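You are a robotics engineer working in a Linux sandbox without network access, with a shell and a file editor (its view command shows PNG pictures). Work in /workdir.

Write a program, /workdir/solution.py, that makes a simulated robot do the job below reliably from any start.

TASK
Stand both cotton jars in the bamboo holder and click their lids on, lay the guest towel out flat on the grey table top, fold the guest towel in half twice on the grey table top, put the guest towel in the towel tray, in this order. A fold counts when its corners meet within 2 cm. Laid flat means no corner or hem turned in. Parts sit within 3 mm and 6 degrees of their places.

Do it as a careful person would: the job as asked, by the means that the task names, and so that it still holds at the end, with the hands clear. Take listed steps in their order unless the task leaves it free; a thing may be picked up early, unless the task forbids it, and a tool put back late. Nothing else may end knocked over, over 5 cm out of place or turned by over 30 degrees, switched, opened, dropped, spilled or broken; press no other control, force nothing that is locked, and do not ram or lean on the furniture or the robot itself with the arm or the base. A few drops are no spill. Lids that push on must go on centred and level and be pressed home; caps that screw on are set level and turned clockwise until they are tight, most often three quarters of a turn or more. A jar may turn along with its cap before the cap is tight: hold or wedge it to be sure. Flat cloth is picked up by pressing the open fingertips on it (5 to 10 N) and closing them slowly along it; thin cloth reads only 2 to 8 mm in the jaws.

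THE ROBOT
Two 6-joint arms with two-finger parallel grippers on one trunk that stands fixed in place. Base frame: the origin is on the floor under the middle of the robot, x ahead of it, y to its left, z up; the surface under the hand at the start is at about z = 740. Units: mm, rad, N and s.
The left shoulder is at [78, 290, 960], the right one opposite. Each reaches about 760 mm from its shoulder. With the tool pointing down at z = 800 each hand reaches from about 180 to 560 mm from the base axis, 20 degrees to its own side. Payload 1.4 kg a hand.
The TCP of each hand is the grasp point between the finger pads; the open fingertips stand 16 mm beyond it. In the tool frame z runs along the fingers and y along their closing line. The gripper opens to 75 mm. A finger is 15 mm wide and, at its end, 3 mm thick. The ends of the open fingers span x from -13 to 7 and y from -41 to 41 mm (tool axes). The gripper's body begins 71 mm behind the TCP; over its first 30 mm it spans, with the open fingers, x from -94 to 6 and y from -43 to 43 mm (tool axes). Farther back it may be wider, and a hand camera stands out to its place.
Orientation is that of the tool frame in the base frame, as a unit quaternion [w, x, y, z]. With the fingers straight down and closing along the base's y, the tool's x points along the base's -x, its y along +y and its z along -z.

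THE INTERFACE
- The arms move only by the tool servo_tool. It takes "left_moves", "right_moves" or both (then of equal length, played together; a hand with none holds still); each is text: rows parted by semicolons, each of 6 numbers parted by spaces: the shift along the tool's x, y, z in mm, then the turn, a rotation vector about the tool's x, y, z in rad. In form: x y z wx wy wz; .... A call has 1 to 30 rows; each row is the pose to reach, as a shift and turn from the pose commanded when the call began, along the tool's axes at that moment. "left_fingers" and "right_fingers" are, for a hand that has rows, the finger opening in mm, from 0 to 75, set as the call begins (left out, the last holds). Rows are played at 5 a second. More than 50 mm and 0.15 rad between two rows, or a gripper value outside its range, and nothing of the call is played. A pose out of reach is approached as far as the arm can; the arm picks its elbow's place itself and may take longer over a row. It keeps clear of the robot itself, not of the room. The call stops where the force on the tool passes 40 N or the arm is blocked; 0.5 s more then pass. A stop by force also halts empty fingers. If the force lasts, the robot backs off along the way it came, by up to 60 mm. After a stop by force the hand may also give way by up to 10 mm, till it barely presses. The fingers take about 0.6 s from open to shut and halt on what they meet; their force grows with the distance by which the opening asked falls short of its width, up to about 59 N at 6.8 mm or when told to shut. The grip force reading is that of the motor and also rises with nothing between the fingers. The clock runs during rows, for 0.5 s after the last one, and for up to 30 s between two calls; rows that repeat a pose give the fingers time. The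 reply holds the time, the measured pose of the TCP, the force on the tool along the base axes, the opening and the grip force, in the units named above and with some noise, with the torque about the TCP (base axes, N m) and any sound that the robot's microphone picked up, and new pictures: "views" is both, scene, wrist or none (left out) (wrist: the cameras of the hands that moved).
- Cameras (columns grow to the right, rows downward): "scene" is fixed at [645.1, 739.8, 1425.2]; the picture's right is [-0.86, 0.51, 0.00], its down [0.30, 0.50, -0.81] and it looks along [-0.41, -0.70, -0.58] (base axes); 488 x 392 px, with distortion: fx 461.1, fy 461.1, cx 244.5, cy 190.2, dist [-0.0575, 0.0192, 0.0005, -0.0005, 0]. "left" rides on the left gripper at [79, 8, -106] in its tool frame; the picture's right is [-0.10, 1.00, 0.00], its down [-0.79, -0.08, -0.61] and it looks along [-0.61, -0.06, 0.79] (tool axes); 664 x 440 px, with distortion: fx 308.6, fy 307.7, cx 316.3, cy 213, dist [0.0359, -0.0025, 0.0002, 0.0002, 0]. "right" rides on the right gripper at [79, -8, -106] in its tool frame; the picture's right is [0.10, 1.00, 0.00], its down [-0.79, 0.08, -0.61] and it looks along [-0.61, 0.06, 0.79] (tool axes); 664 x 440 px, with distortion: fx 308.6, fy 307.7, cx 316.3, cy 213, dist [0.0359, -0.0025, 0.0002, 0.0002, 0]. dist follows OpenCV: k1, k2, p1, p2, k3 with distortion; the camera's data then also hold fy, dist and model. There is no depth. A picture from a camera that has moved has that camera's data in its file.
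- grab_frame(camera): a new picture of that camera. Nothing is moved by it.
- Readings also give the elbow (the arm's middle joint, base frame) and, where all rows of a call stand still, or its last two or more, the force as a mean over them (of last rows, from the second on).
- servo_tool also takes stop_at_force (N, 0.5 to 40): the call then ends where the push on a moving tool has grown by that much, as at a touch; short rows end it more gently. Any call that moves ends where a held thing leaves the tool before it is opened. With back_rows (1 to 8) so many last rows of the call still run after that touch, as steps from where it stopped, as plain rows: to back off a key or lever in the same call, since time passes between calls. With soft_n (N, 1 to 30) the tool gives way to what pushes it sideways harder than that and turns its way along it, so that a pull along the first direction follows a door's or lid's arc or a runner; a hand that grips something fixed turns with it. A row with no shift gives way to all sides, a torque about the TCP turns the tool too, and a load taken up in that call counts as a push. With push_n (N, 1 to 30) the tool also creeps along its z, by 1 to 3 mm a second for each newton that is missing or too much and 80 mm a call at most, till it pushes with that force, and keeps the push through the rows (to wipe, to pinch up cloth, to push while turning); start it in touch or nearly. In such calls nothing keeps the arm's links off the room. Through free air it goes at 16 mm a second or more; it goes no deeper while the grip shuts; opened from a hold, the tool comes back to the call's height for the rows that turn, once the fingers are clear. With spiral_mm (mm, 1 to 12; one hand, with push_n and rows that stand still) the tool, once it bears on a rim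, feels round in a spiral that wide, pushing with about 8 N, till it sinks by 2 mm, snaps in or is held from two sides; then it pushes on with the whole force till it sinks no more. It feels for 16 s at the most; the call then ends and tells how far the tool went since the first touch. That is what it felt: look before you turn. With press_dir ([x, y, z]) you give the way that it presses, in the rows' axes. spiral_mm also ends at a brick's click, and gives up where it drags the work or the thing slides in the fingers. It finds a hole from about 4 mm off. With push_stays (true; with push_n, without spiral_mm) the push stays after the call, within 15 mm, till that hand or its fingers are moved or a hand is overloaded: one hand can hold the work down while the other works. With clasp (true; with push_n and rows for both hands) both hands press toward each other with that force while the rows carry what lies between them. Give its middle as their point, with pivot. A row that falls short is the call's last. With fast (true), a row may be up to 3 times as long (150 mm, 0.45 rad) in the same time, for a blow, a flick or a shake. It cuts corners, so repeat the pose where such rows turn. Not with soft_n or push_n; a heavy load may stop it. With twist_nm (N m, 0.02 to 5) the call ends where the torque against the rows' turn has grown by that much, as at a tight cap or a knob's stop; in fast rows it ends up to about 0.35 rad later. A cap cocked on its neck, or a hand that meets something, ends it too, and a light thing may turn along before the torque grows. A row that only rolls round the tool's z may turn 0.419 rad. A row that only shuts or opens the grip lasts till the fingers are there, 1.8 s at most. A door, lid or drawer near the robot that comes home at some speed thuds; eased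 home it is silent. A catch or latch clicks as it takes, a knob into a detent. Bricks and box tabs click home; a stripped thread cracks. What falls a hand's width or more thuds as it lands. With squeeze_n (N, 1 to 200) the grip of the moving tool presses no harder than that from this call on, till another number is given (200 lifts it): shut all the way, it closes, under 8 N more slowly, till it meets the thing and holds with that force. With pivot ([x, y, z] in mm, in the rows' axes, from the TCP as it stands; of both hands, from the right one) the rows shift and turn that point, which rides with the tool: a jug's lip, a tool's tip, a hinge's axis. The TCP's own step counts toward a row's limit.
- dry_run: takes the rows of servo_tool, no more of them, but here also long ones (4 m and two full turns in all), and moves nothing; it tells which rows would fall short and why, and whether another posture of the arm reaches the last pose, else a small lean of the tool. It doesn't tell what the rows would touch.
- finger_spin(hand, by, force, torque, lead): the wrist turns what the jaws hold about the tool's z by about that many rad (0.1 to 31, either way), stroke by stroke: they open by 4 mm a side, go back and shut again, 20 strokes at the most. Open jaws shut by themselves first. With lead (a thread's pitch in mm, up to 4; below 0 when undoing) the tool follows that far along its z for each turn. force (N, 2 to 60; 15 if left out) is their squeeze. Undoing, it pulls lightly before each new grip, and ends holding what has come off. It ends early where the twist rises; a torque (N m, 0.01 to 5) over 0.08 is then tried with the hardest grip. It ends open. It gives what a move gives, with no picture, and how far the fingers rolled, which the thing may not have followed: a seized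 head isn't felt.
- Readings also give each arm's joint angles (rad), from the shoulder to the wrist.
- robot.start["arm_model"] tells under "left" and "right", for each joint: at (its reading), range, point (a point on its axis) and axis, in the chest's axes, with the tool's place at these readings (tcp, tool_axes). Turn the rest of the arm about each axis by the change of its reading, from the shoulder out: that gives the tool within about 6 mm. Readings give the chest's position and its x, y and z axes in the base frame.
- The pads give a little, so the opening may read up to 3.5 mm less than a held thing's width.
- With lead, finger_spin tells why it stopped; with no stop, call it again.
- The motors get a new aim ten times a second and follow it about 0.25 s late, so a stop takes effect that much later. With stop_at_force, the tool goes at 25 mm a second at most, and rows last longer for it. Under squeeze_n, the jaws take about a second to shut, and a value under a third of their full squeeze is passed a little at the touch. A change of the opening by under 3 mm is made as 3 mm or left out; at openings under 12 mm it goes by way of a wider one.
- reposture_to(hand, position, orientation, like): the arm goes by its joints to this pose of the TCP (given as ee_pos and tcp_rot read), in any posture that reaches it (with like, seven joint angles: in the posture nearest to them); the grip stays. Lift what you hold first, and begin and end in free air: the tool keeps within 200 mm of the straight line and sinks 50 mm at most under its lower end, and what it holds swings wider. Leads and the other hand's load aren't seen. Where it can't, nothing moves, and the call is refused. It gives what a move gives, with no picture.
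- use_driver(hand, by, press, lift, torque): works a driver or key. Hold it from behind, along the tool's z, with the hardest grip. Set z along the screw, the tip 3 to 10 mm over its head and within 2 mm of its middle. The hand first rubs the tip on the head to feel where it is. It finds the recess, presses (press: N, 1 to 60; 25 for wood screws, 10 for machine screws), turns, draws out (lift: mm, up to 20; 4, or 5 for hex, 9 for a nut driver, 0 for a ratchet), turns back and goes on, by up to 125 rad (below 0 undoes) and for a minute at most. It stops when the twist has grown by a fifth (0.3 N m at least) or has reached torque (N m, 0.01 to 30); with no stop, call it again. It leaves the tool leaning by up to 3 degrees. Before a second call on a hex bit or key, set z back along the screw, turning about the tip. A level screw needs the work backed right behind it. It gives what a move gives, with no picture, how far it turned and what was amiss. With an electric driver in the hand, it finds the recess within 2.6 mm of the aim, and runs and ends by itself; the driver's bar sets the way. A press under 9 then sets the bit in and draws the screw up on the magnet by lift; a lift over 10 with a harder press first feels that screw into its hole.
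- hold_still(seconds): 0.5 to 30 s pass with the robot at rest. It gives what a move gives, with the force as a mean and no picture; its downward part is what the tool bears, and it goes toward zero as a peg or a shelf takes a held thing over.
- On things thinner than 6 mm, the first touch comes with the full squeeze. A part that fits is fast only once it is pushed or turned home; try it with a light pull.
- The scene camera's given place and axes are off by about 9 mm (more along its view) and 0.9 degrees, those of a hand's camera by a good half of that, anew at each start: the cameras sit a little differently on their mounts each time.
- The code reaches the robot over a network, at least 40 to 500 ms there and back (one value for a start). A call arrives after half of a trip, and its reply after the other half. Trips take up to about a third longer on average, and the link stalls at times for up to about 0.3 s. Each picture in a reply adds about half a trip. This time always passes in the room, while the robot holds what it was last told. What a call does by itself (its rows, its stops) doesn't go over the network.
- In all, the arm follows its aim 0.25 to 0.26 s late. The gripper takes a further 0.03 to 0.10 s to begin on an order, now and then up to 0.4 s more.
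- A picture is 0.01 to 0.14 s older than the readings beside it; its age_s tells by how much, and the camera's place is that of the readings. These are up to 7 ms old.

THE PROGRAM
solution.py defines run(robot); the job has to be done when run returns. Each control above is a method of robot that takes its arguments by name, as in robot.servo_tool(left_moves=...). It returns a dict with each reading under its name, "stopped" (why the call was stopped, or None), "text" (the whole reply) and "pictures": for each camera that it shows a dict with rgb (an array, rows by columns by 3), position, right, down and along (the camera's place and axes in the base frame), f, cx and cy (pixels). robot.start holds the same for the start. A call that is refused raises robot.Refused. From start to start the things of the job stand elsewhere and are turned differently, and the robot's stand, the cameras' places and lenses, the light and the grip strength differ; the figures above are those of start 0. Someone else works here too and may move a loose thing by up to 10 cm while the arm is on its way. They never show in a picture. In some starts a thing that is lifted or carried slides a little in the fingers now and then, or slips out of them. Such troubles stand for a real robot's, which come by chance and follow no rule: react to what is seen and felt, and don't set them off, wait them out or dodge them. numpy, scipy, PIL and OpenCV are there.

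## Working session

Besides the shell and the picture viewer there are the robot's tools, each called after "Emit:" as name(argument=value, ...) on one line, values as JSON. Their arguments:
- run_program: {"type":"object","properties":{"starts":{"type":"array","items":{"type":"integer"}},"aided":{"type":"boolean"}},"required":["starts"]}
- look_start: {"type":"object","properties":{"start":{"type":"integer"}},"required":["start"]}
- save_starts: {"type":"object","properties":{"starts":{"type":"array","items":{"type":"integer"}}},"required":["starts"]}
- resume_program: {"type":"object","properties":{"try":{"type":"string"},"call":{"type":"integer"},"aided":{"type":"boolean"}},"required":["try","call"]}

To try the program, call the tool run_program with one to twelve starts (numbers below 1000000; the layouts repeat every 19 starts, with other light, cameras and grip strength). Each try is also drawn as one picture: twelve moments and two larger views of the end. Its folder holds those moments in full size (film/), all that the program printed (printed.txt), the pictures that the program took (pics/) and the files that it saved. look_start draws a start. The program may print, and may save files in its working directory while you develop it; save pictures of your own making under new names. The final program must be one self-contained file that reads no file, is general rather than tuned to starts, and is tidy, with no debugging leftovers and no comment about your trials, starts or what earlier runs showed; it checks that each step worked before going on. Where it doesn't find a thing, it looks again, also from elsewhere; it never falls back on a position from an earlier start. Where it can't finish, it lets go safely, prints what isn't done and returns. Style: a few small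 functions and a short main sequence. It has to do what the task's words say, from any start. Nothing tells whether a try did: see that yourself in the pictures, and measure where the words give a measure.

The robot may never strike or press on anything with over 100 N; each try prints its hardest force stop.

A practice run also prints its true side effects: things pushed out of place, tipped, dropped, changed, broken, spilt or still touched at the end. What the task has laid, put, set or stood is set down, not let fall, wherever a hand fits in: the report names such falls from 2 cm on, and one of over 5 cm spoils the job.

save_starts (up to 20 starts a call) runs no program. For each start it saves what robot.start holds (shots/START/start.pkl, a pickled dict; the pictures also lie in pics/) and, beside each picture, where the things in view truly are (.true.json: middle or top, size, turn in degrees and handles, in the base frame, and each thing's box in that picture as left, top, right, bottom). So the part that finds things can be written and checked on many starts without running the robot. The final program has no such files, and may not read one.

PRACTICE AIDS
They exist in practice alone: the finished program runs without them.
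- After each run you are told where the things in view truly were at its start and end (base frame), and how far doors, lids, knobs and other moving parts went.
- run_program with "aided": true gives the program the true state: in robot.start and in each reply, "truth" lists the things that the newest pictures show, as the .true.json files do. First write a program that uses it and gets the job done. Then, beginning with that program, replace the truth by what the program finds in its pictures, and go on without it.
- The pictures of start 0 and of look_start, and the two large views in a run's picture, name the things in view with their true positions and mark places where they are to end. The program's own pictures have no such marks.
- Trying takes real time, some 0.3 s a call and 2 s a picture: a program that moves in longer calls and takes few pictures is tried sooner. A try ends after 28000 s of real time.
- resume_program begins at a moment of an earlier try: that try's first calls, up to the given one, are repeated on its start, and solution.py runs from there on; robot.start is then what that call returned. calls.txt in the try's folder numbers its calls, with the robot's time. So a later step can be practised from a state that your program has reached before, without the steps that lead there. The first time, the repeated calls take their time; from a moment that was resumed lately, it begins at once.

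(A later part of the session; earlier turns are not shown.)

```bash
cd /workdir; cat src/p3_vision.py; cat dev/e31.py; cat tmp/t75.py
```

```text
# ---------------------------------------------------------------- pictures

# A finger's outline as the hand camera sees it, with the jaws wide open (tool frame).
FINGER = np.array([[6.3, 60, -48.8], [6, 45.1, -12.1], [5.8, 40.2, 16], [4.6, 37.9, 16],
                   [-5.1, 37.6, 15.2], [-17.5, 37.6, 1.4], [-45, 39.3, -30]])


class View:
    """A hand camera's picture, with the reading of its arm."""

    def __init__(self, arm, picture, beside):
        self.arm, self.picture, self.beside = arm, picture, beside
        self.joints, self.opening = arm.joints, arm.opening

    @property
    def camera(self):
        return self.arm.truly(self.joints) @ self.arm.mount

    def pixels(self, points):
        """Where points given in the camera's frame show in the picture."""
        lens = self.picture
        x, y = np.moveaxis(points[..., :2] / np.maximum(points[..., 2:], 1.0), -1, 0)
        r2 = np.minimum(x * x + y * y, 3.0)
        gain = 1 + float(lens["dist"][0]) * r2 + float(lens["dist"][1]) * r2 * r2
        return np.stack([lens["f"] * x * gain + lens["cx"], lens["fy"] * y * gain + lens["cy"]], -1)

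    @cached_property
    def layers(self):
        """Brightness and colour differences, with the table as white."""
        rgb = cv2.GaussianBlur(self.picture["rgb"].astype(np.float32), (0, 0), 0.7) / self.arm.white
        red, green, blue = cv2.split(rgb)
        light = (red + green + blue) / 3
        return {"light": light, "dark": -light, "either": light, "brown": red - blue, "green": 2 * (green - red),
                "tint": cv2.GaussianBlur(2 * (green - red) / (light + 0.05), (0, 0), 1.0)}

    def coloured(self, name):
        light = self.layers["light"] + 0.05
        brown, green = self.layers["brown"] / light, self.layers["green"] / light
        if name == "bamboo":
            return (brown > 0.33) & (-green < 1.04 * brown) & (-green > 0.6 * brown)
        if name == "walnut":
            return (brown > 0.33) & (-green > 1.04 * brown)
        if name == "sage":
            return (green > 0.17) & (green < 0.58) & (brown > -0.36 * green) & (brown < 0)
        if name == "teal":
            return (green > 0.5) & (brown < -0.38 * green) & (brown > -0.9 * green)
        return (light > 0.6) & (abs(brown) < 0.07) & (abs(green) < 0.08)

    @cached_property
    def clear(self):
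        """The pixels that neither this hand nor the other arm covers."""
        covered = np.zeros(self.picture["rgb"].shape[:2], np.uint8)
        to_camera = inverse(self.arm.mount)
        finger = np.vstack([FINGER, [[-45, 39, -70], [6, 62, -75]]]) - [0, (75 - self.opening) / 2, 0]
        for side in (1, -1):
            cv2.fillPoly(covered, [self.pixels(carry(to_camera, finger * [1, side, 1])).astype(np.int32)], 1)
        covered[int(self.pixels(carry(to_camera, [6, 0, -60]))[1]) - 15:] = 1
        for point in carry(inverse(self.camera), self.beside):
            if point[2] > 60 and length(point[:2]) < 1.7 * point[2]:
                radius = 60 * self.picture["f"] * length(point) / point[2] ** 2
                cv2.circle(covered, self.pixels(point).astype(int).tolist(), int(radius), 1, -1)
        clear = cv2.dilate(covered, np.ones((11, 11), np.uint8)) == 0
        clear[:2] = clear[:, :2] = clear[:, -2:] = False
        return clear

    def without(self, bodies):
        """This view with the pixels left out that some bodies cover, each given by points on it."""
        covered = np.zeros(self.clear.shape, np.uint8)
        for points in bodies:
            near = carry(inverse(self.camera), points)
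            near = near[near[:, 2] > np.maximum(20, 0.6 * length(near[:, :2]))]
            if len(near):
                cv2.fillConvexPoly(covered, cv2.convexHull(self.pixels(near).astype(np.int32)), 1)
        view = copy.copy(self)
        view.layers, view.clear = self.layers, self.clear & (covered == 0)
        return view

    def from_above(self, image, grid, z):
        """An image of this view laid on a level plane, and how well each cell is seen (0: not at all)."""
        camera = self.camera.astype(np.float32)
        rays = np.dstack([grid.places, np.full(grid.places.shape[:2], z, np.float32)]) - camera[:3, 3]
        points = rays @ camera[:3, :3]
        where = self.pixels(points).astype(np.float32)
        distance = length(rays)
        seen = cv2.remap(self.clear.astype(np.uint8), where, None, cv2.INTER_NEAREST) > 0
        seen &= (points[..., 2] > 30) & (-rays[..., 2] > 0.4 * distance)
        sharpness = -rays[..., 2] * 400 / distance**2
        return cv2.remap(image.astype(np.float32), where, None, cv2.INTER_LINEAR), seen * sharpness


class Grid:
    """Square cells on the table; rows run along y and columns along x."""

    def __init__(self, centre, reach, cell):
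        steps = np.arange(-int(reach / cell), int(reach / cell) + 1) * cell
        self.cell = cell
        self.places = (np.dstack(np.meshgrid(steps, steps)) + np.asarray(centre)[:2]).astype(np.float32)

    def index(self, places):
        return (np.asarray(places)[..., :2] - self.places[0, 0]) / self.cell

    def read(self, image, places):
        return sample(image, self.index(places))


def sample(image, where):
    return map_coordinates(image, [where[..., 1], where[..., 0]], float, order=1)


def table_white(pictures):
    """The colour that the table has for one camera."""
    rgb = np.vstack([p["rgb"][:170:4, ::4].reshape(-1, 3) for p in pictures]).astype(np.float32)
    light = rgb.mean(1, keepdims=True) + 1
    bright = light[:, 0] > np.percentile(light, 85)
    tint = np.median((rgb / light)[bright], 0)
    alike = (abs(rgb / light - tint).max(1) < 0.025) & (light[:, 0] > 0.7 * light[bright].min())
    return tint * np.median(light[alike])


# ---------------------------------------------------------------- shapes, and fitting them to pictures

def ring(radius, z, x=0.0):
    angles = np.linspace(0, 2 * np.pi, 48, endpoint=False)
    return np.c_[x + radius * np.cos(angles), radius * np.sin(angles), np.full(48, z)]


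def slab(long, wide, heights):
    return np.array(list(itertools.product((-long / 2, long / 2), (-wide / 2, wide / 2), heights)))


def drum(radius, heights):
    return np.vstack([ring(radius, z) for z in heights])


JAR_RADIUS, JAR_HEIGHT = 24.5, 70.0
LID_PLUG, LID_TOP, KNOB_TOP = 6.0, 12.6, 28.0
POCKET_SPACING, POCKET_FLOOR, HOLDER_TOP = 43.0, 8.0, 20.0
JARS = ("green jar", "white jar")
LOOSE = JARS + ("lid",)

# size: the footprint (one number: round). spot: a colour, its height, the cell to search with, and the
# bands, by distance from the footprint's edge, that have the colour and that lack it. outlines: convex
# bodies, each with the layer that is higher inside it and the pixels by which blur makes it look wider.
Kind = namedtuple("Kind", "size height spot outlines")
KINDS = {
    "holder": Kind((160, 72), HOLDER_TOP, ("bamboo", 10, 5, (-40, -3), (12, 20)),
                   [(slab(160.4, 72.1, (0.6, HOLDER_TOP)), "brown", -0.26)]
                   + [(ring(25.9, 19.8, x), "dark", -0.12) for x in (-POCKET_SPACING, POCKET_SPACING)]),
    "tray": Kind((230, 290), 25, ("walnut", 12, 10, (-50, -6), (14, 34)),
                 [(slab(227, 287.4, (4.8, 26.9)), "brown", -0.26)]),
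    "table": Kind((1400, 700), 0, ("grey", 0, 16, (-90, -8), (8, 70)), [(slab(1400.7, 697, (-1.1,)), "light", 0.58)]),
    "lid": Kind((49,), KNOB_TOP, ("bamboo", 10, 2.5, (-25, -3), (6, 12)),
                [(drum(24.4, (LID_PLUG, LID_TOP)), "brown", -0.26)]),
    "green jar": Kind((49,), JAR_HEIGHT, ("sage", 69, 1.5, (-3, -0.5), (-25, -15)),
                      [(drum(24.3, (1.5, 70.4)), "tint", -0.14)]),
    "white jar": Kind((49,), JAR_HEIGHT, ("ridge", 69.8, 1.5, (-2.5, -0.5), (-7, -4.5)),
                      [(ring(22.4, 69.8), "dark", -0.7), (ring(23.8, 69.8), "light", 0.5),
                       (drum(24.3, (1.5, 70.4)), "either", 0)]),
    "towel": Kind((240,), 60, None, []),
}


def outside(kind, places):
    """How far places, in a thing's own frame, lie outside its footprint."""
    size = np.array(KINDS[kind].size)
    if len(size) == 1:
        return length(places[..., :2]) - size[0] / 2
    beyond = abs(places[..., :2]) - size / 2
    return length(np.maximum(beyond, 0)) + np.minimum(beyond.max(-1), 0)


def evidence(views, colour, grid, z):
    """From -1 to 1: how surely each cell has a colour, over all views that see it; 0 where none does."""
    total, weight = 0.0, 1e-6
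    for view in views:
        if colour == "ridge":
            light, seen = view.from_above(view.layers["light"], grid, z)
            vote = np.clip((light / (cv2.GaussianBlur(light, (0, 0), 2.5) + 0.05) - 0.96) / 0.04, -1, 1)
            vote *= 1 - view.from_above(view.coloured("bamboo"), grid, z)[0]
        else:
            vote, seen = view.from_above(np.where(view.coloured(colour), 1, -0.99), grid, z)
        total, weight = total + vote * seen**2, weight + seen**2
    return (total / weight).astype(np.float32)


def spot(views, kind, centre, reach, foot=TABLE, count=1):
    """The likeliest rough poses of a kind of thing near a place, as (score, pose)."""
    size = KINDS[kind].size
    colour, z, cell, with_colour, without = KINDS[kind].spot
    span = length(size) / 2 + max(without[1], 2)
    grid, stencil = Grid(centre, reach + span, cell), Grid((0, 0), span, cell)
    votes = evidence(views, colour, grid, foot + z)
    yaws = np.arange(0, np.pi, 4 * cell / length(size)) if len(size) == 2 else [0.0]
    scores = []
    for yaw in yaws:
        away = outside(kind, stencil.places @ about_z(yaw)[:2, :2])
        within, around = ((away >= low) & (away <= high) for low, high in (with_colour, without))
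        pattern = (within / within.sum() - around / around.sum()) / 2
        scores.append(cv2.filter2D(votes, -1, pattern.astype(np.float32), borderType=cv2.BORDER_CONSTANT))
    best = np.where(length(grid.places - np.asarray(centre)[:2]) <= reach, np.max(scores, 0), -1)
    found = []
    for _ in range(count):
        at = np.unravel_index(best.argmax(), best.shape)
        yaw = yaws[np.argmax([score[at] for score in scores])]
        found.append((best[at], frame(at_height(grid.places[at], foot), about_z(yaw))))
        best[length(grid.places - grid.places[at]) < 0.9 * min(size)] = -1
    return found


def silhouette(seen, body):
    """Points, three pixels or so apart, on the outline of a convex body, and the outline's direction."""
    near = carry(seen, body)
    if near[:, 2].min() > 30:
        corners = body[cv2.convexHull((near[:, :2] / near[:, 2:]).astype(np.float32), returnPoints=False)[:, 0]]
    else:
        corners = body[cv2.convexHull(body[:, :2].astype(np.float32), clockwise=True, returnPoints=False)[:, 0]]
    return along(corners, np.roll(corners, -1, 0), max(length(near).min() / 100, length(np.ptp(body, axis=0)) / 150))


def along(starts, ends, spacing):
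    counts = np.maximum(1, length(ends - starts) / spacing).astype(int)
    shares = np.concatenate([(np.arange(n) + 0.5) / n for n in counts])[:, None]
    starts, ends = np.repeat(starts, counts, 0), np.repeat(ends, counts, 0)
    return starts + shares * (ends - starts), unit(ends - starts)


def edge_offsets(view, seen, points, directions, layer, blur, reach):
    """For outline points: how they move in the picture with the thing's twist, how far off their
    edges are (nan: none), and which of them are in sight."""
    near = carry(seen, points)
    where = view.pixels(near)
    outward = -left_of(unit(view.pixels(near + 0.01 * directions @ seen[:3, :3].T) - where))
    steps = np.arange(-reach - 1, reach + 1.1, 0.25)
    across = where[:, None] + steps[:, None] * outward[:, None]
    in_sight = (near[:, 2] > 30) & (sample(view.clear, across[:, ::8]).min(1) > 0.99)
    profile = sample(view.layers[layer], across)
    drop = profile[:, :-4] - profile[:, 4:]
    drop = abs(drop) if layer == "either" else drop
    best = drop.argmax(1)
    sharp = (drop.max(1) > 0.025) & (best > 0) & (best < drop.shape[1] - 1)
    depth = np.maximum(near[:, 2:], 30)
    pull = np.c_[outward, -(outward * near[:, :2] / depth).sum(1)] * view.picture["f"] / depth @ seen[:3, :3]
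    return np.c_[pull, np.cross(points, pull)], np.where(sharp, steps[2:-2][best] - blur, np.nan), in_sight


Fit = namedtuple("Fit", "seen gain offset shown matched")
ON_TABLE = np.array([30, 30, 1.0, 0.005, 0.005, 0.3])
ROUGHLY = np.array([30, 30, 15, 0.03, 0.03, 0.3])


def fit_outlines(view, seen, trace, reach, spread):
    """Fit a thing's pose in the camera's frame to the edges along trace(pose).

    The fit tells what the edges say of a further twist (gain @ twist = offset, in units of their
    noise), the share of the outline that is in sight and the share of that with an edge on it.
    """
    guess = seen
    for reach in np.maximum(2, reach * np.array([1, 0.7, 0.4, 0.2, 0.1, 0])):
        parts = [edge_offsets(view, seen, *part, np.round(reach)) for part in trace(seen)]
        gain, offset, in_sight = (np.concatenate(column) for column in zip(*parts))
        used = in_sight & np.isfinite(offset)
        if used.sum() < 12:
            return None
        gain, offset, twist = gain[used], offset[used], np.zeros(6)
        for tolerance in (reach, reach / 2, reach / 4):
            weight = np.sqrt(min(1, 20 / used.sum())) / 0.25 / np.hypot(1, (offset - gain @ twist) / tolerance) ** 2
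            twist = np.linalg.lstsq(np.vstack([gain * weight[:, None], np.diag(1 / spread)]),
                                    np.r_[offset * weight, twist_of(inverse(seen) @ guess) / spread])[0]
        seen, offset = seen @ nudge(twist), offset - gain @ twist
    summary = np.linalg.qr(np.c_[gain, offset] * weight[:, None], "r")[:6]
    return Fit(seen, summary[:, :6], summary[:, 6], in_sight.mean(), (abs(offset) < 0.8).sum() / in_sight.sum())


def fit(view, kind, pose, reach, spread=ON_TABLE):
    """Fit a kind of thing to a view, from a rough pose; a jar in its pocket has its foot hidden."""
    hidden = 11 if kind in JARS and abs(pose[2, 3] - TABLE - POCKET_FLOOR) < 4 else -np.inf

    def trace(seen):
        return [(*silhouette(seen, np.maximum(body, [-np.inf, -np.inf, hidden])), layer, blur)
                for body, layer, blur in KINDS[kind].outlines]

    return fit_outlines(view, inverse(view.camera) @ pose, trace, reach, spread)


def fit_mount(arm, pictures):
    """Find how the camera sits on its hand from the open fingers, which stand still in all pictures."""
    mean = dict(pictures[0], rgb=np.mean([p["rgb"] for p in pictures], 0))
    view = View(arm, mean, [])
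    view.clear = np.ones(mean["rgb"].shape[:2], bool)
    built = CAMERA_MOUNT[arm.name]
    fingers = [carry(inverse(built), finger) for finger in (FINGER[::-1], FINGER * [1, -1, 1])]
    points, directions = along(np.vstack([f[:-1] for f in fingers]), np.vstack([f[1:] for f in fingers]), 1.5)
    shifts = np.array(list(itertools.product(np.arange(-16, 17.0), np.arange(-16, 17.0), np.arange(-15, 16.0, 3))))
    where = view.pixels(points[::3] + shifts[:, None])
    outward = -3 * left_of(unit(view.pixels(points + 0.01 * directions) - view.pixels(points)))[::3]
    contrast = sample(view.layers["dark"], where - outward) - sample(view.layers["dark"], where + outward)
    first = frame(shifts[np.minimum(contrast, 0.4).mean(1).argmax()])
    found = fit_outlines(view, first, lambda _: [(points, directions, "dark", 0)], 6, np.r_[[4.0] * 3, [0.006] * 3])
    if found:
        arm.mount = built @ inverse(found.seen)

def run(robot):
    global SCENE, BUDGET, AGAIN, PIVOT, SINK
    BUDGET, AGAIN = 2300, 1700
    PIVOT, SINK = variant([(60, [(90, 118, 0.5), (112, 66, 0.66), (122, 28, 0.66)]), (75, [(90, 118, 0.5), (122, 66, 0.66), (138, 28, 0.66)]),
                           (60, [(90, 118, 0.5), (125, 66, 0.66), (118, 28, 0.66)])])
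    rig = Rig(robot)
    SCENE = scene = Scene(rig)
    scene.survey()
    homes = {thing: thing.pose for thing in scene.all("tray", "holder")}
    fill_holder(scene, JARS)
    fill_holder(scene, ("lid",))
    DBG("ROOM")
    make_room(scene)
    DBG("TOWEL")
    try:
        do_towel(scene)
    except TimeUp:
        print("time up")
        hands_off(scene)
    put_back(scene, homes)
    scene.park(*rig.arms)
import sys,pickle;sys.path.insert(0,'/workdir/dev');sys.path.insert(0,'/workdir/tmp')
from closeset import *
from t74 import rect
def prep(S):
    for s in S:
        st=pickle.load(open('/workdir/runs/%s/state.pkl'%s['run'],'rb'))
        for v in s['views']:
            v['white']=st['arms'][v['arm']=='right'][2]
def measure(s,v,T=0.03,r=5,mode=0,blur=1.0,show=False):
    z=758+6*(s['state']=='TRAY')
    im=rect(v,s,z,-25,85)/v['white'];red,green,blue=cv2.split(im.astype(np.float32));light=im.mean(-1).astype(np.float32)
    l=light+0.05;b=(red-blue)/l;g=2*(green-red)/l
    teal=cv2.morphologyEx(((g>0.5)&(b<-0.38*g)&(b>-0.9*g)).astype(np.uint8),cv2.MORPH_OPEN,np.ones((3,3),np.uint8))>0
    L=cv2.GaussianBlur(np.log(light+0.02),(0,0),blur)
    if mode==1: L=L-cv2.GaussianBlur(L,(0,0),4)
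    slope=np.hypot(*np.gradient(L))
    even=cv2.morphologyEx((teal&(slope<T)).astype(np.uint8),cv2.MORPH_OPEN,cv2.getStructuringElement(cv2.MORPH_ELLIPSE,(r,r)))
    n,lab=cv2.connectedComponents(even,connectivity=4)
    c=np.bincount(lab[70:100,70:100].ravel(),minlength=2);c[0]=0;top=lab==c.argmax()
    st=np.arange(-25,85.);P=np.dstack(np.meshgrid(st,st))
    if not top.any(): return 99,None
    tip=P[top][P[top].sum(1).argmin()]-2.5
    outs=[P[teal][(P[teal]@d).argmin()] for d in ([2,1],[1,1],[1,2])]
    Q=np.array([tip]+outs);sp=np.linalg.norm(Q[:,None]-Q,axis=-1).max()
    if show:
        gi=np.clip(128+(np.log(light+0.02)-np.log(np.median(light[70:100,70:100])+0.02))*250,0,255).astype(np.uint8);gi=np.dstack([gi]*3);gi[top,0]=255;gi[~teal,2]=160
        gi=cv2.resize(gi,None,fx=2,fy=2,interpolation=cv2.INTER_NEAREST)
        for q in Q: cv2.circle(gi,tuple(((q+25.5)*2).astype(int).tolist()),3,(0,255,0),1)
        return sp,gi
    return sp,Q
def true(s): T=s['true'][:,:2];return np.linalg.norm(T[:,None]-T,axis=-1).max()
if __name__=='__main__':
    S=pickle.load(open('tmp/S90.pkl','rb'));prep(S);t=np.array([true(s) for s in S])
    for mode in (0,1):
      for T in (0.012,0.016,0.02,0.025,0.03,0.04):
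        for r in (3,5):
            m=np.array([measure(s,s['views'][0],T,r,mode)[0] for s in S]);e=m-t
            print(mode,T,r,'median %.1f'%np.median(e),'p10 %.1f p90 %.1f'%tuple(np.percentile(e,[10,90])),'min %.0f max %.0f'%(e.min(),e.max()))
    ims=[];lab=[]
    for s in S:
        sp,gi=measure(s,s['views'][0],0.02,5,1,show=True);ims.append(gi);lab.append('%s %.0f/%.0f'%(s['run'][-2:],sp,true(s)))
    cv2.imwrite('/workdir/tmp/v.png',lg.montage(ims,8,1,lab))
```

```bash
cd /workdir; cat src/p4_scene.py
```

```text
# ---------------------------------------------------------------- the things on the table

class Thing:
    """A thing of some kind; its pose has the origin in the middle of its foot. Its seat is its pocket's number."""

    def __init__(self, kind, pose, seat=None):
        self.kind, self.pose, self.seat = kind, pose, seat

    @property
    def place(self):
        return self.pose[:3, 3]

    @property
    def body(self):
        return carry(self.pose, drum(JAR_RADIUS + 2, (0, KINDS[self.kind].height)))


Sighting = namedtuple("Sighting", "arm joints thing fit")
SIGHTING_NOISE = np.array([0.4, 0.4, 0.4, 0.0015, 0.0015, 0.0015])


def adjust(arms, sightings, rounds=8):
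    """Fit the arms' errors and the things' places to all sightings; tell each sighting's misfit."""
    things = list(dict.fromkeys(s.thing for s in sightings))
    postures = {id(s.joints): (s.arm, s.joints, s.arm.load(s.joints)) for s in sightings}
    whiten = np.array([np.linalg.inv(np.linalg.cholesky(np.eye(6) + s.fit.gain * SIGHTING_NOISE**2 @ s.fit.gain.T))
                       for s in sightings])
    count = len(USUAL_ERRORS)
    scale = np.r_[ERROR_SPREAD, 100, 100, 1]
    columns = np.array([np.r_[count * arms.index(s.arm) + np.arange(count),
                              2 * count + 3 * things.index(s.thing) + np.arange(3)] for s in sightings])

    def slide(step):
        return nudge([step[0], step[1], 0, 0, 0, step[2]])

    def misfits(change):
        cameras = {key: inverse(arm.truly(joints, arm.errors + change[:count], load) @ arm.mount)
                   for key, (arm, joints, load) in postures.items()}
        moved = slide(change[count:])
        twists = [twist_of(inverse(s.fit.seen) @ cameras[id(s.joints)] @ s.thing.pose @ moved) for s in sightings]
        raw = [s.fit.gain @ twist - s.fit.offset for s, twist in zip(sightings, twists)]
        return np.einsum("nij,nj->ni", whiten, raw)

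    for _ in range(rounds):
        misfit = misfits(0 * scale)
        slopes = np.stack([(misfits(1e-4 * change) - misfit) / 1e-4 for change in np.diag(scale)], -1)
        weight = 1 / np.hypot(1, length(misfit) / max(4, 2 * np.median(length(misfit))))
        design = np.zeros((len(sightings), 6, 2 * count + 3 * len(things)))
        np.put_along_axis(design, columns[:, None].repeat(6, 1), slopes * weight[:, None, None], 2)
        design = design.reshape(-1, design.shape[2])
        drift = np.r_[np.ravel([(arm.errors - USUAL_ERRORS) / ERROR_SPREAD for arm in arms]), [0] * 3 * len(things)]
        step = -np.linalg.solve(design.T @ design + np.eye(len(drift)),
                                design.T @ (misfit * weight[:, None]).ravel() + drift)
        for arm, change in zip(arms, step[:2 * count].reshape(2, -1)):
            arm.errors = arm.errors + change * ERROR_SPREAD
        for thing, change in zip(things, step[2 * count:].reshape(-1, 3)):
            thing.pose = thing.pose @ slide(change * scale[count:] * [1, 1, len(KINDS[thing.kind].size) - 1])
    return length(misfits(0 * scale))


def convincing(found, shown=0.6, matched=0.6):
    return found is not None and found.shown >= shown and found.matched >= matched


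def first_sightings(views, kind):
    """Sightings of a thing that there is one of, each view on its own, before the arms are fitted."""
    finds = []
    for view in views:
        score, pose = spot([view], kind, view.arm.foot, 800)[0]
        found = fit(view, kind, pose, 10, ROUGHLY) if score > 0.45 else None
        if convincing(found):
            finds.append((view, pose, found))
    if not finds:
        return []
    middle = min((pose for _, pose, _ in finds), key=lambda p: sum(length(p - q)[:2].sum() for _, q, _ in finds))
    thing, sightings = Thing(kind, middle), []
    for view, pose, found in finds:
        if pose[:3, 0] @ middle[:3, 0] < 0:
            found = fit(view, kind, pose @ frame(rotation=about_z(np.pi)), 10, ROUGHLY)
        if found and length(pose[:2, 3] - middle[:2, 3]) < 130 and abs(pose[:3, 0] @ middle[:3, 0]) > 0.9:
            sightings.append(Sighting(view.arm, view.joints, thing, found))
    return sightings


# Where the hands look from at first: degrees inward, distance, height, degrees of tilt and of spin.
SURVEY = [(-70, 200, 985, -5, 0), (-30, 190, 975, -10, 0), (-15, 330, 1120, 35, 100), (0, 190, 975, -10, 0),
          (10, 330, 990, 5, 0), (15, 300, 920, 10, 35), (25, 330, 1120, 35, -100), (38, 330, 1000, 5, 0),
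          (48, 210, 975, -10, 0)]
NEEDED = {"table": 1, "holder": 1, "tray": 1, "lid": 2, "green jar": 1, "white jar": 1}
PLATFORM, PLATFORM_HALF = np.array([50, 0, 828]), np.array([118, 437, 33])
PLATFORM_POINTS = PLATFORM + PLATFORM_HALF * list(itertools.product(np.linspace(-1, 1, 17), np.linspace(-1, 1, 60), (-1, 1)))


def hand_points(opening):
    """Points on the fingers, the gripper's body and the camera, in the tool's frame."""
    finger = np.vstack([FINGER, [[-20, 45, -12], [6, 62, -72], [-45, 55, -72]]]) - [0, (75 - opening) / 2, 0]
    finger = np.vstack([finger, (finger + np.roll(finger, 1, 0)) / 2])
    body = np.array(list(itertools.product((-94, -60, -27, 6), (-43, 0, 43), (-71, -105, -150))))
    camera = np.array(list(itertools.product((40, 65, 93), (-22, 22), (-96, -125))))
    return np.vstack([finger, finger * [1, -1, 1], body, camera])


class Scene:
    """What is known of the things on the table, and moves that keep clear of them."""

    def __init__(self, rig):
        self.rig, self.things, self.sightings, self.barred = rig, [], [], []

    def all(self, *kinds):
        return [thing for thing in self.things if thing.kind in kinds]

    def one(self, kind):
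        return self.all(kind)[0]

    def inside_table(self, places):
        return -outside("table", carry(inverse(self.one("table").pose), np.insert(places[..., :2], 2, 0, -1)))

    def stand_gap(self, points):
        """The least distance of some points from the robot's platform and from the feet of its arms."""
        gaps = [(abs(points - PLATFORM) - PLATFORM_HALF).max(1)]
        gaps += [np.maximum(length((points - arm.foot)[:, :2]) - 66, abs(points[:, 2] - 930) - 80) for arm in self.rig.arms]
        return np.min(gaps)

    def gap(self, points, ignore=()):
        """The least distance of some points from the things and from the robot's stand."""
        gaps = [self.stand_gap(points)]
        for thing in self.things:
            if thing.kind != "table" and thing not in ignore:
                local = carry(inverse(thing.pose), points)
                gaps.append(np.maximum(outside(thing.kind, local), local[:, 2] - KINDS[thing.kind].height).min())
        return min(gaps)

    def room(self, arm, pose, opening=None, ignore=()):
        """The least distance of a hand, and of what it holds, from anything.

        The robot keeps its own distance from its stand, and goes by its readings for that.
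        """
        points = hand_points(arm.opening if opening is None else opening)
        as_read = self.stand_gap(carry(arm.built(pose), points)) - 2
        if arm.held:
            points = np.vstack([points, carry(arm.held.pose, drum(JAR_RADIUS, (0, 20))[::4])])
        points = carry(pose, points)
        return min(as_read, self.gap(points, ignore), points[:, 2].min() - TABLE)

    def way(self, arm, goal, room=12):
        """The lowest way to a pose that has room, or else the one with most room: up, across and down."""
        start, best = arm.aim, (-np.inf, None)
        room = min(room, max(12, min(self.room(arm, start), self.room(arm, goal)) - 5))
        for level in np.arange(min(start[2, 3], goal[2, 3]), max(start[2, 3], goal[2, 3], 980) + 12, 12):
            across = [raised(start, level)] + arm.swing(raised(start, level), raised(goal, level))
            halves = [between(a, b, 0.5) for a, b in zip(across, across[1:])]
            least = min(min(self.room(arm, pose), 1000 * arm.slack(pose)) for pose in across[1:-1] + halves)
            if least >= room:
                return across + [goal]
            best = max(best, (least, across), key=by_first)
        return best[1] + [goal]

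    def go(self, goals, room=12, **options):
        return self.rig.move({arm: self.way(arm, goal, room) for arm, goal in goals.items()}, **options)

    def look(self, goals, room=40, **options):
        self.go(goals, room, rest=1, **options)
        return self.rig.views(*goals)

    def park(self, *arms):
        goals = {arm: arm.polar(-0.3, 240, 980) for arm in arms}
        goals = {arm: goal for arm, goal in goals.items() if length(arm.place - goal[:3, 3]) > 30}
        if goals:
            self.go(goals, room=40)

    def viewpoint(self, arm, place, distance, swerve=0.0):
        """The steepest pose from which a hand's camera sees a place well clear of the fingers."""
        ahead = arm.mount[:3, 3] + distance * np.array([-0.29, 0, 0.957])
        for tilt, closer in itertools.product(np.radians(np.arange(-15, 55, 5)), (1, 0.87)):
            rotation = aimed(arm.bearing(place) + swerve, tilt)
            pose = frame(place - rotation @ (ahead * [1, 1, closer]), rotation)
            if arm.slack(pose) > 0.06 and self.room(arm, pose, 75) > 25 and pose[2, 3] > TABLE + 125:
                return pose
        return None

    def view_of(self, arm, place, distance, swerve=0.0):
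        """A list with one hand's view of a place, the other being parked; it is empty if that is out of reach."""
        pose = self.viewpoint(arm, place, distance, swerve)
        if pose is None:
            return []
        self.park(self.rig.other(arm))
        return self.look({arm: pose})

    def bare(self, view, thing):
        """A view without what may hide a thing: the jars in the holder, or the robot's platform."""
        if thing.kind == "holder":
            return view.without([jar.body for jar in self.all(*JARS)])
        return view if thing.kind == "table" else view.without([PLATFORM_POINTS])

    def sight(self, views, reach):
        """Fit each thing in each view, from where it is thought to be."""
        sightings = []
        for view, thing in itertools.product(views, [thing for thing in self.all(*NEEDED) if thing.seat is None]):
            found = fit(self.bare(view, thing), thing.kind, thing.pose, reach, ROUGHLY)
            if convincing(found, 0.45 if len(KINDS[thing.kind].size) == 1 else 0.05, 0.5):
                sightings.append(Sighting(view.arm, view.joints, thing, found))
        return sightings

    def discover(self, views, kind):
        """Add the things of a kind that are still missing and that the views bear out."""
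        for score, pose in spot(views, kind, (350, 0), 720, count=5):
            thing = Thing(kind, pose)
            if len(self.all(kind)) == NEEDED[kind] or score < (0.2 if kind == "table" else 0.4):
                break
            if kind == "table":
                self.things.append(thing)
            elif self.inside_table(thing.place) > 0 and self.gap(thing.place[None], self.all("towel")) > 10:
                for view in views:
                    found = fit(self.bare(view, thing), kind, pose, 24 if kind == "tray" else 6, ROUGHLY)
                    if convincing(found, 0.35):
                        self.things.append(Thing(kind, upright(view.camera @ found.seen, TABLE)) if kind == "tray" else thing)
                        break

    def missing(self):
        return [kind for kind, count in NEEDED.items() if len(self.all(kind)) < count]

    def learn(self, views, reach):
        """Look for what is missing, and fit arms and things to the views anew."""
        for kind in self.missing():
            self.discover(views, kind)
        self.sightings = self.sight(views, reach)
        adjust(self.rig.arms, self.sightings, 5)

    def least_seen(self, views):
        """The place on the table, within an arm's reach, of which the views show least."""
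        grid = Grid((350, 0), 720, 20)
        seen = np.max([view.from_above(view.clear, grid, TABLE + 50)[1] for view in views], 0)
        near = np.min([length(grid.places - arm.foot[:2]) for arm in self.rig.arms], 0) < 700
        open_top = (self.inside_table(grid.places) > 20) & (abs(grid.places - PLATFORM[:2]) > PLATFORM_HALF[:2] + 20).any(-1)
        lack = cv2.blur(near * open_top * np.maximum(0, 0.6 - seen), (7, 7))
        return at_height(grid.places[np.unravel_index(lack.argmax(), lack.shape)], TABLE + 30)

    def survey(self):
        """Look round and find the things; each arm sees holder and tray if it can, which ties the two together."""
        arms, views = self.rig.arms, []
        for posts in zip(SURVEY[::-1], SURVEY):
            views += self.look({arm: arm.polar(np.radians(p[0]), p[1], p[2], *np.radians(p[3:]))
                                for arm, p in zip(arms, posts)})
        for arm in arms:
            pictures = [view.picture for view in views if view.arm is arm]
            arm.white = table_white(pictures)
            fit_mount(arm, pictures)
        seen = self.calibrate(views)
        for arm, thing in itertools.product(arms, self.all("holder", "tray")):
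            if seen.count((arm, thing.kind)) < 2:
                views += self.view_of(arm, thing.place, 400)
        self.calibrate(views)
        for _ in range(6):
            if self.missing():
                place = self.least_seen(views)
                views += self.view_of(min(arms, key=lambda arm: arm.distance(place)), place, 380)
                self.learn(views, 5)
        if self.missing():
            raise Failed("found no " + " and no ".join(self.missing()))

    def calibrate(self, views):
        """Fit arms and things to some views, from coarse to fine; tell which arm has seen which landmark well."""
        arms, self.things = self.rig.arms, []
        for arm in arms:
            arm.errors = USUAL_ERRORS.copy()
        rough = first_sightings(views, "holder") + first_sightings(views, "tray")
        if rough:
            adjust(arms, rough)
        self.discover(views, "table")
        if not self.things:
            raise Failed("found no table")
        for reach in (20, 12):
            adjust(arms, rough + self.sight(views, reach), 5)
        for reach in (8, 4):
            self.learn(views, reach)
        grid = Grid((350, 0), 500, 10)
        heap = cv2.blur(evidence(views, "teal", grid, TABLE + 15), (17, 17)) - length(grid.places) / 2000
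        self.things.append(Thing("towel", frame(at_height(grid.places.reshape(-1, 2)[heap.argmax()], TABLE))))
        return [(sighting.arm, sighting.thing.kind) for sighting in rough]

    def moved(self, thing, pose):
        """Note a thing's new pose, with what stands on it; the sightings made so far keep the old ones."""
        change = pose @ inverse(thing.pose)
        riders = [other for other in self.things if other.place[2] > thing.place[2] + 1
                  and outside(thing.kind, carry(inverse(thing.pose), other.place)) < 0]
        for one in [thing] + riders:
            before = copy.copy(one)
            self.sightings = [s._replace(thing=before) if s.thing is one else s for s in self.sightings]
            one.pose = change @ one.pose

    def footings(self, view, thing):
        """The poses that look like a thing's own from a view: a loose one may have dropped onto the holder or a jar."""
        if thing.kind not in LOOSE or thing.seat is not None:
            return [thing.pose]
        holder, ray = self.one("holder"), thing.place + UP * KINDS[thing.kind].height / 2 - view.camera[:3, 3]
        sunk = POCKET_FLOOR + (JAR_HEIGHT - LID_PLUG) * (thing.kind == "lid")
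        poses = [shifted(thing.pose, ray * (TABLE + z - thing.place[2]) / ray[2]) for z in (0, HOLDER_TOP, sunk)]
        on_top, in_seat = (carry(inverse(holder.pose), pose[:3, 3]) for pose in poses[1:])
        borne = [True, outside("holder", on_top) < 8, length(abs(in_seat[:2]) - [POCKET_SPACING, 0]) < 10]
        return list(itertools.compress(poses, borne))

    def measure(self, view, thing, shown=0.2):
        """A thing's pose as one view shows it, if it is about where it was."""
        bare, best = self.bare(view, thing), (0, None)
        for guess in self.footings(view, thing):
            found = fit(bare, thing.kind, guess, 8)
            if convincing(found, shown, {"white jar": 0.38, "green jar": 0.45}.get(thing.kind, 0.6)):
                pose = upright(view.camera @ found.seen, guess[2, 3])
                best = max(best, (found.matched, frame(pose[:3, 3]) if thing.kind in LOOSE else pose), key=by_first)
        return best[1]

    def refind(self, view, thing, near=None):
        """Measure a thing anew, also if someone has moved it; tell how far off it was (None: not found)."""
        before = thing.place
        pose = self.measure(view, thing)
        if pose is None:
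            others = [other.place for other in self.all(thing.kind) if other is not thing]
            for score, guess in spot([view], thing.kind, before if near is None else near, 150, before[2], count=2):
                if pose is None and score > 0.3 and all(length(guess[:2, 3] - p[:2]) > 25 for p in others):
                    if guess[:3, 0] @ thing.pose[:3, 0] < 0:
                        guess = guess @ frame(rotation=about_z(np.pi))
                    pose = self.measure(view, Thing(thing.kind, guess, thing.seat), 0.4)
        if pose is None:
            return None
        if length(twist_of(inverse(thing.pose) @ pose) * [1, 1, 1, 0, 0, 80 * (thing.kind == "holder")]) > 4:
            self.moved(thing, pose)
        self.sightings += self.sight([view], 5)
        adjust(self.rig.arms, self.sightings, 2)
        pose = self.measure(view, thing)
        thing.pose = thing.pose if pose is None else pose
        return length(thing.place - before)

    def search(self, thing, also=()):
        """Look for a thing from above, where it was and at other places, from one side after the other."""
        for swerve, place in itertools.product((0, 0.7, -0.7), [thing.place, *also]):
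            place = at_height(place, thing.place[2] + KINDS[thing.kind].height / 2)
            arms = sorted(self.rig.arms, key=lambda arm: (arm.held is not None, arm.distance(place)))
            for view in self.view_of(arms[0], place, 360, swerve) or self.view_of(arms[1], place, 360, swerve):
                if self.refind(view, thing, place) is not None:
                    return view
        raise Failed("the %s is not to be found" % thing.kind)
```

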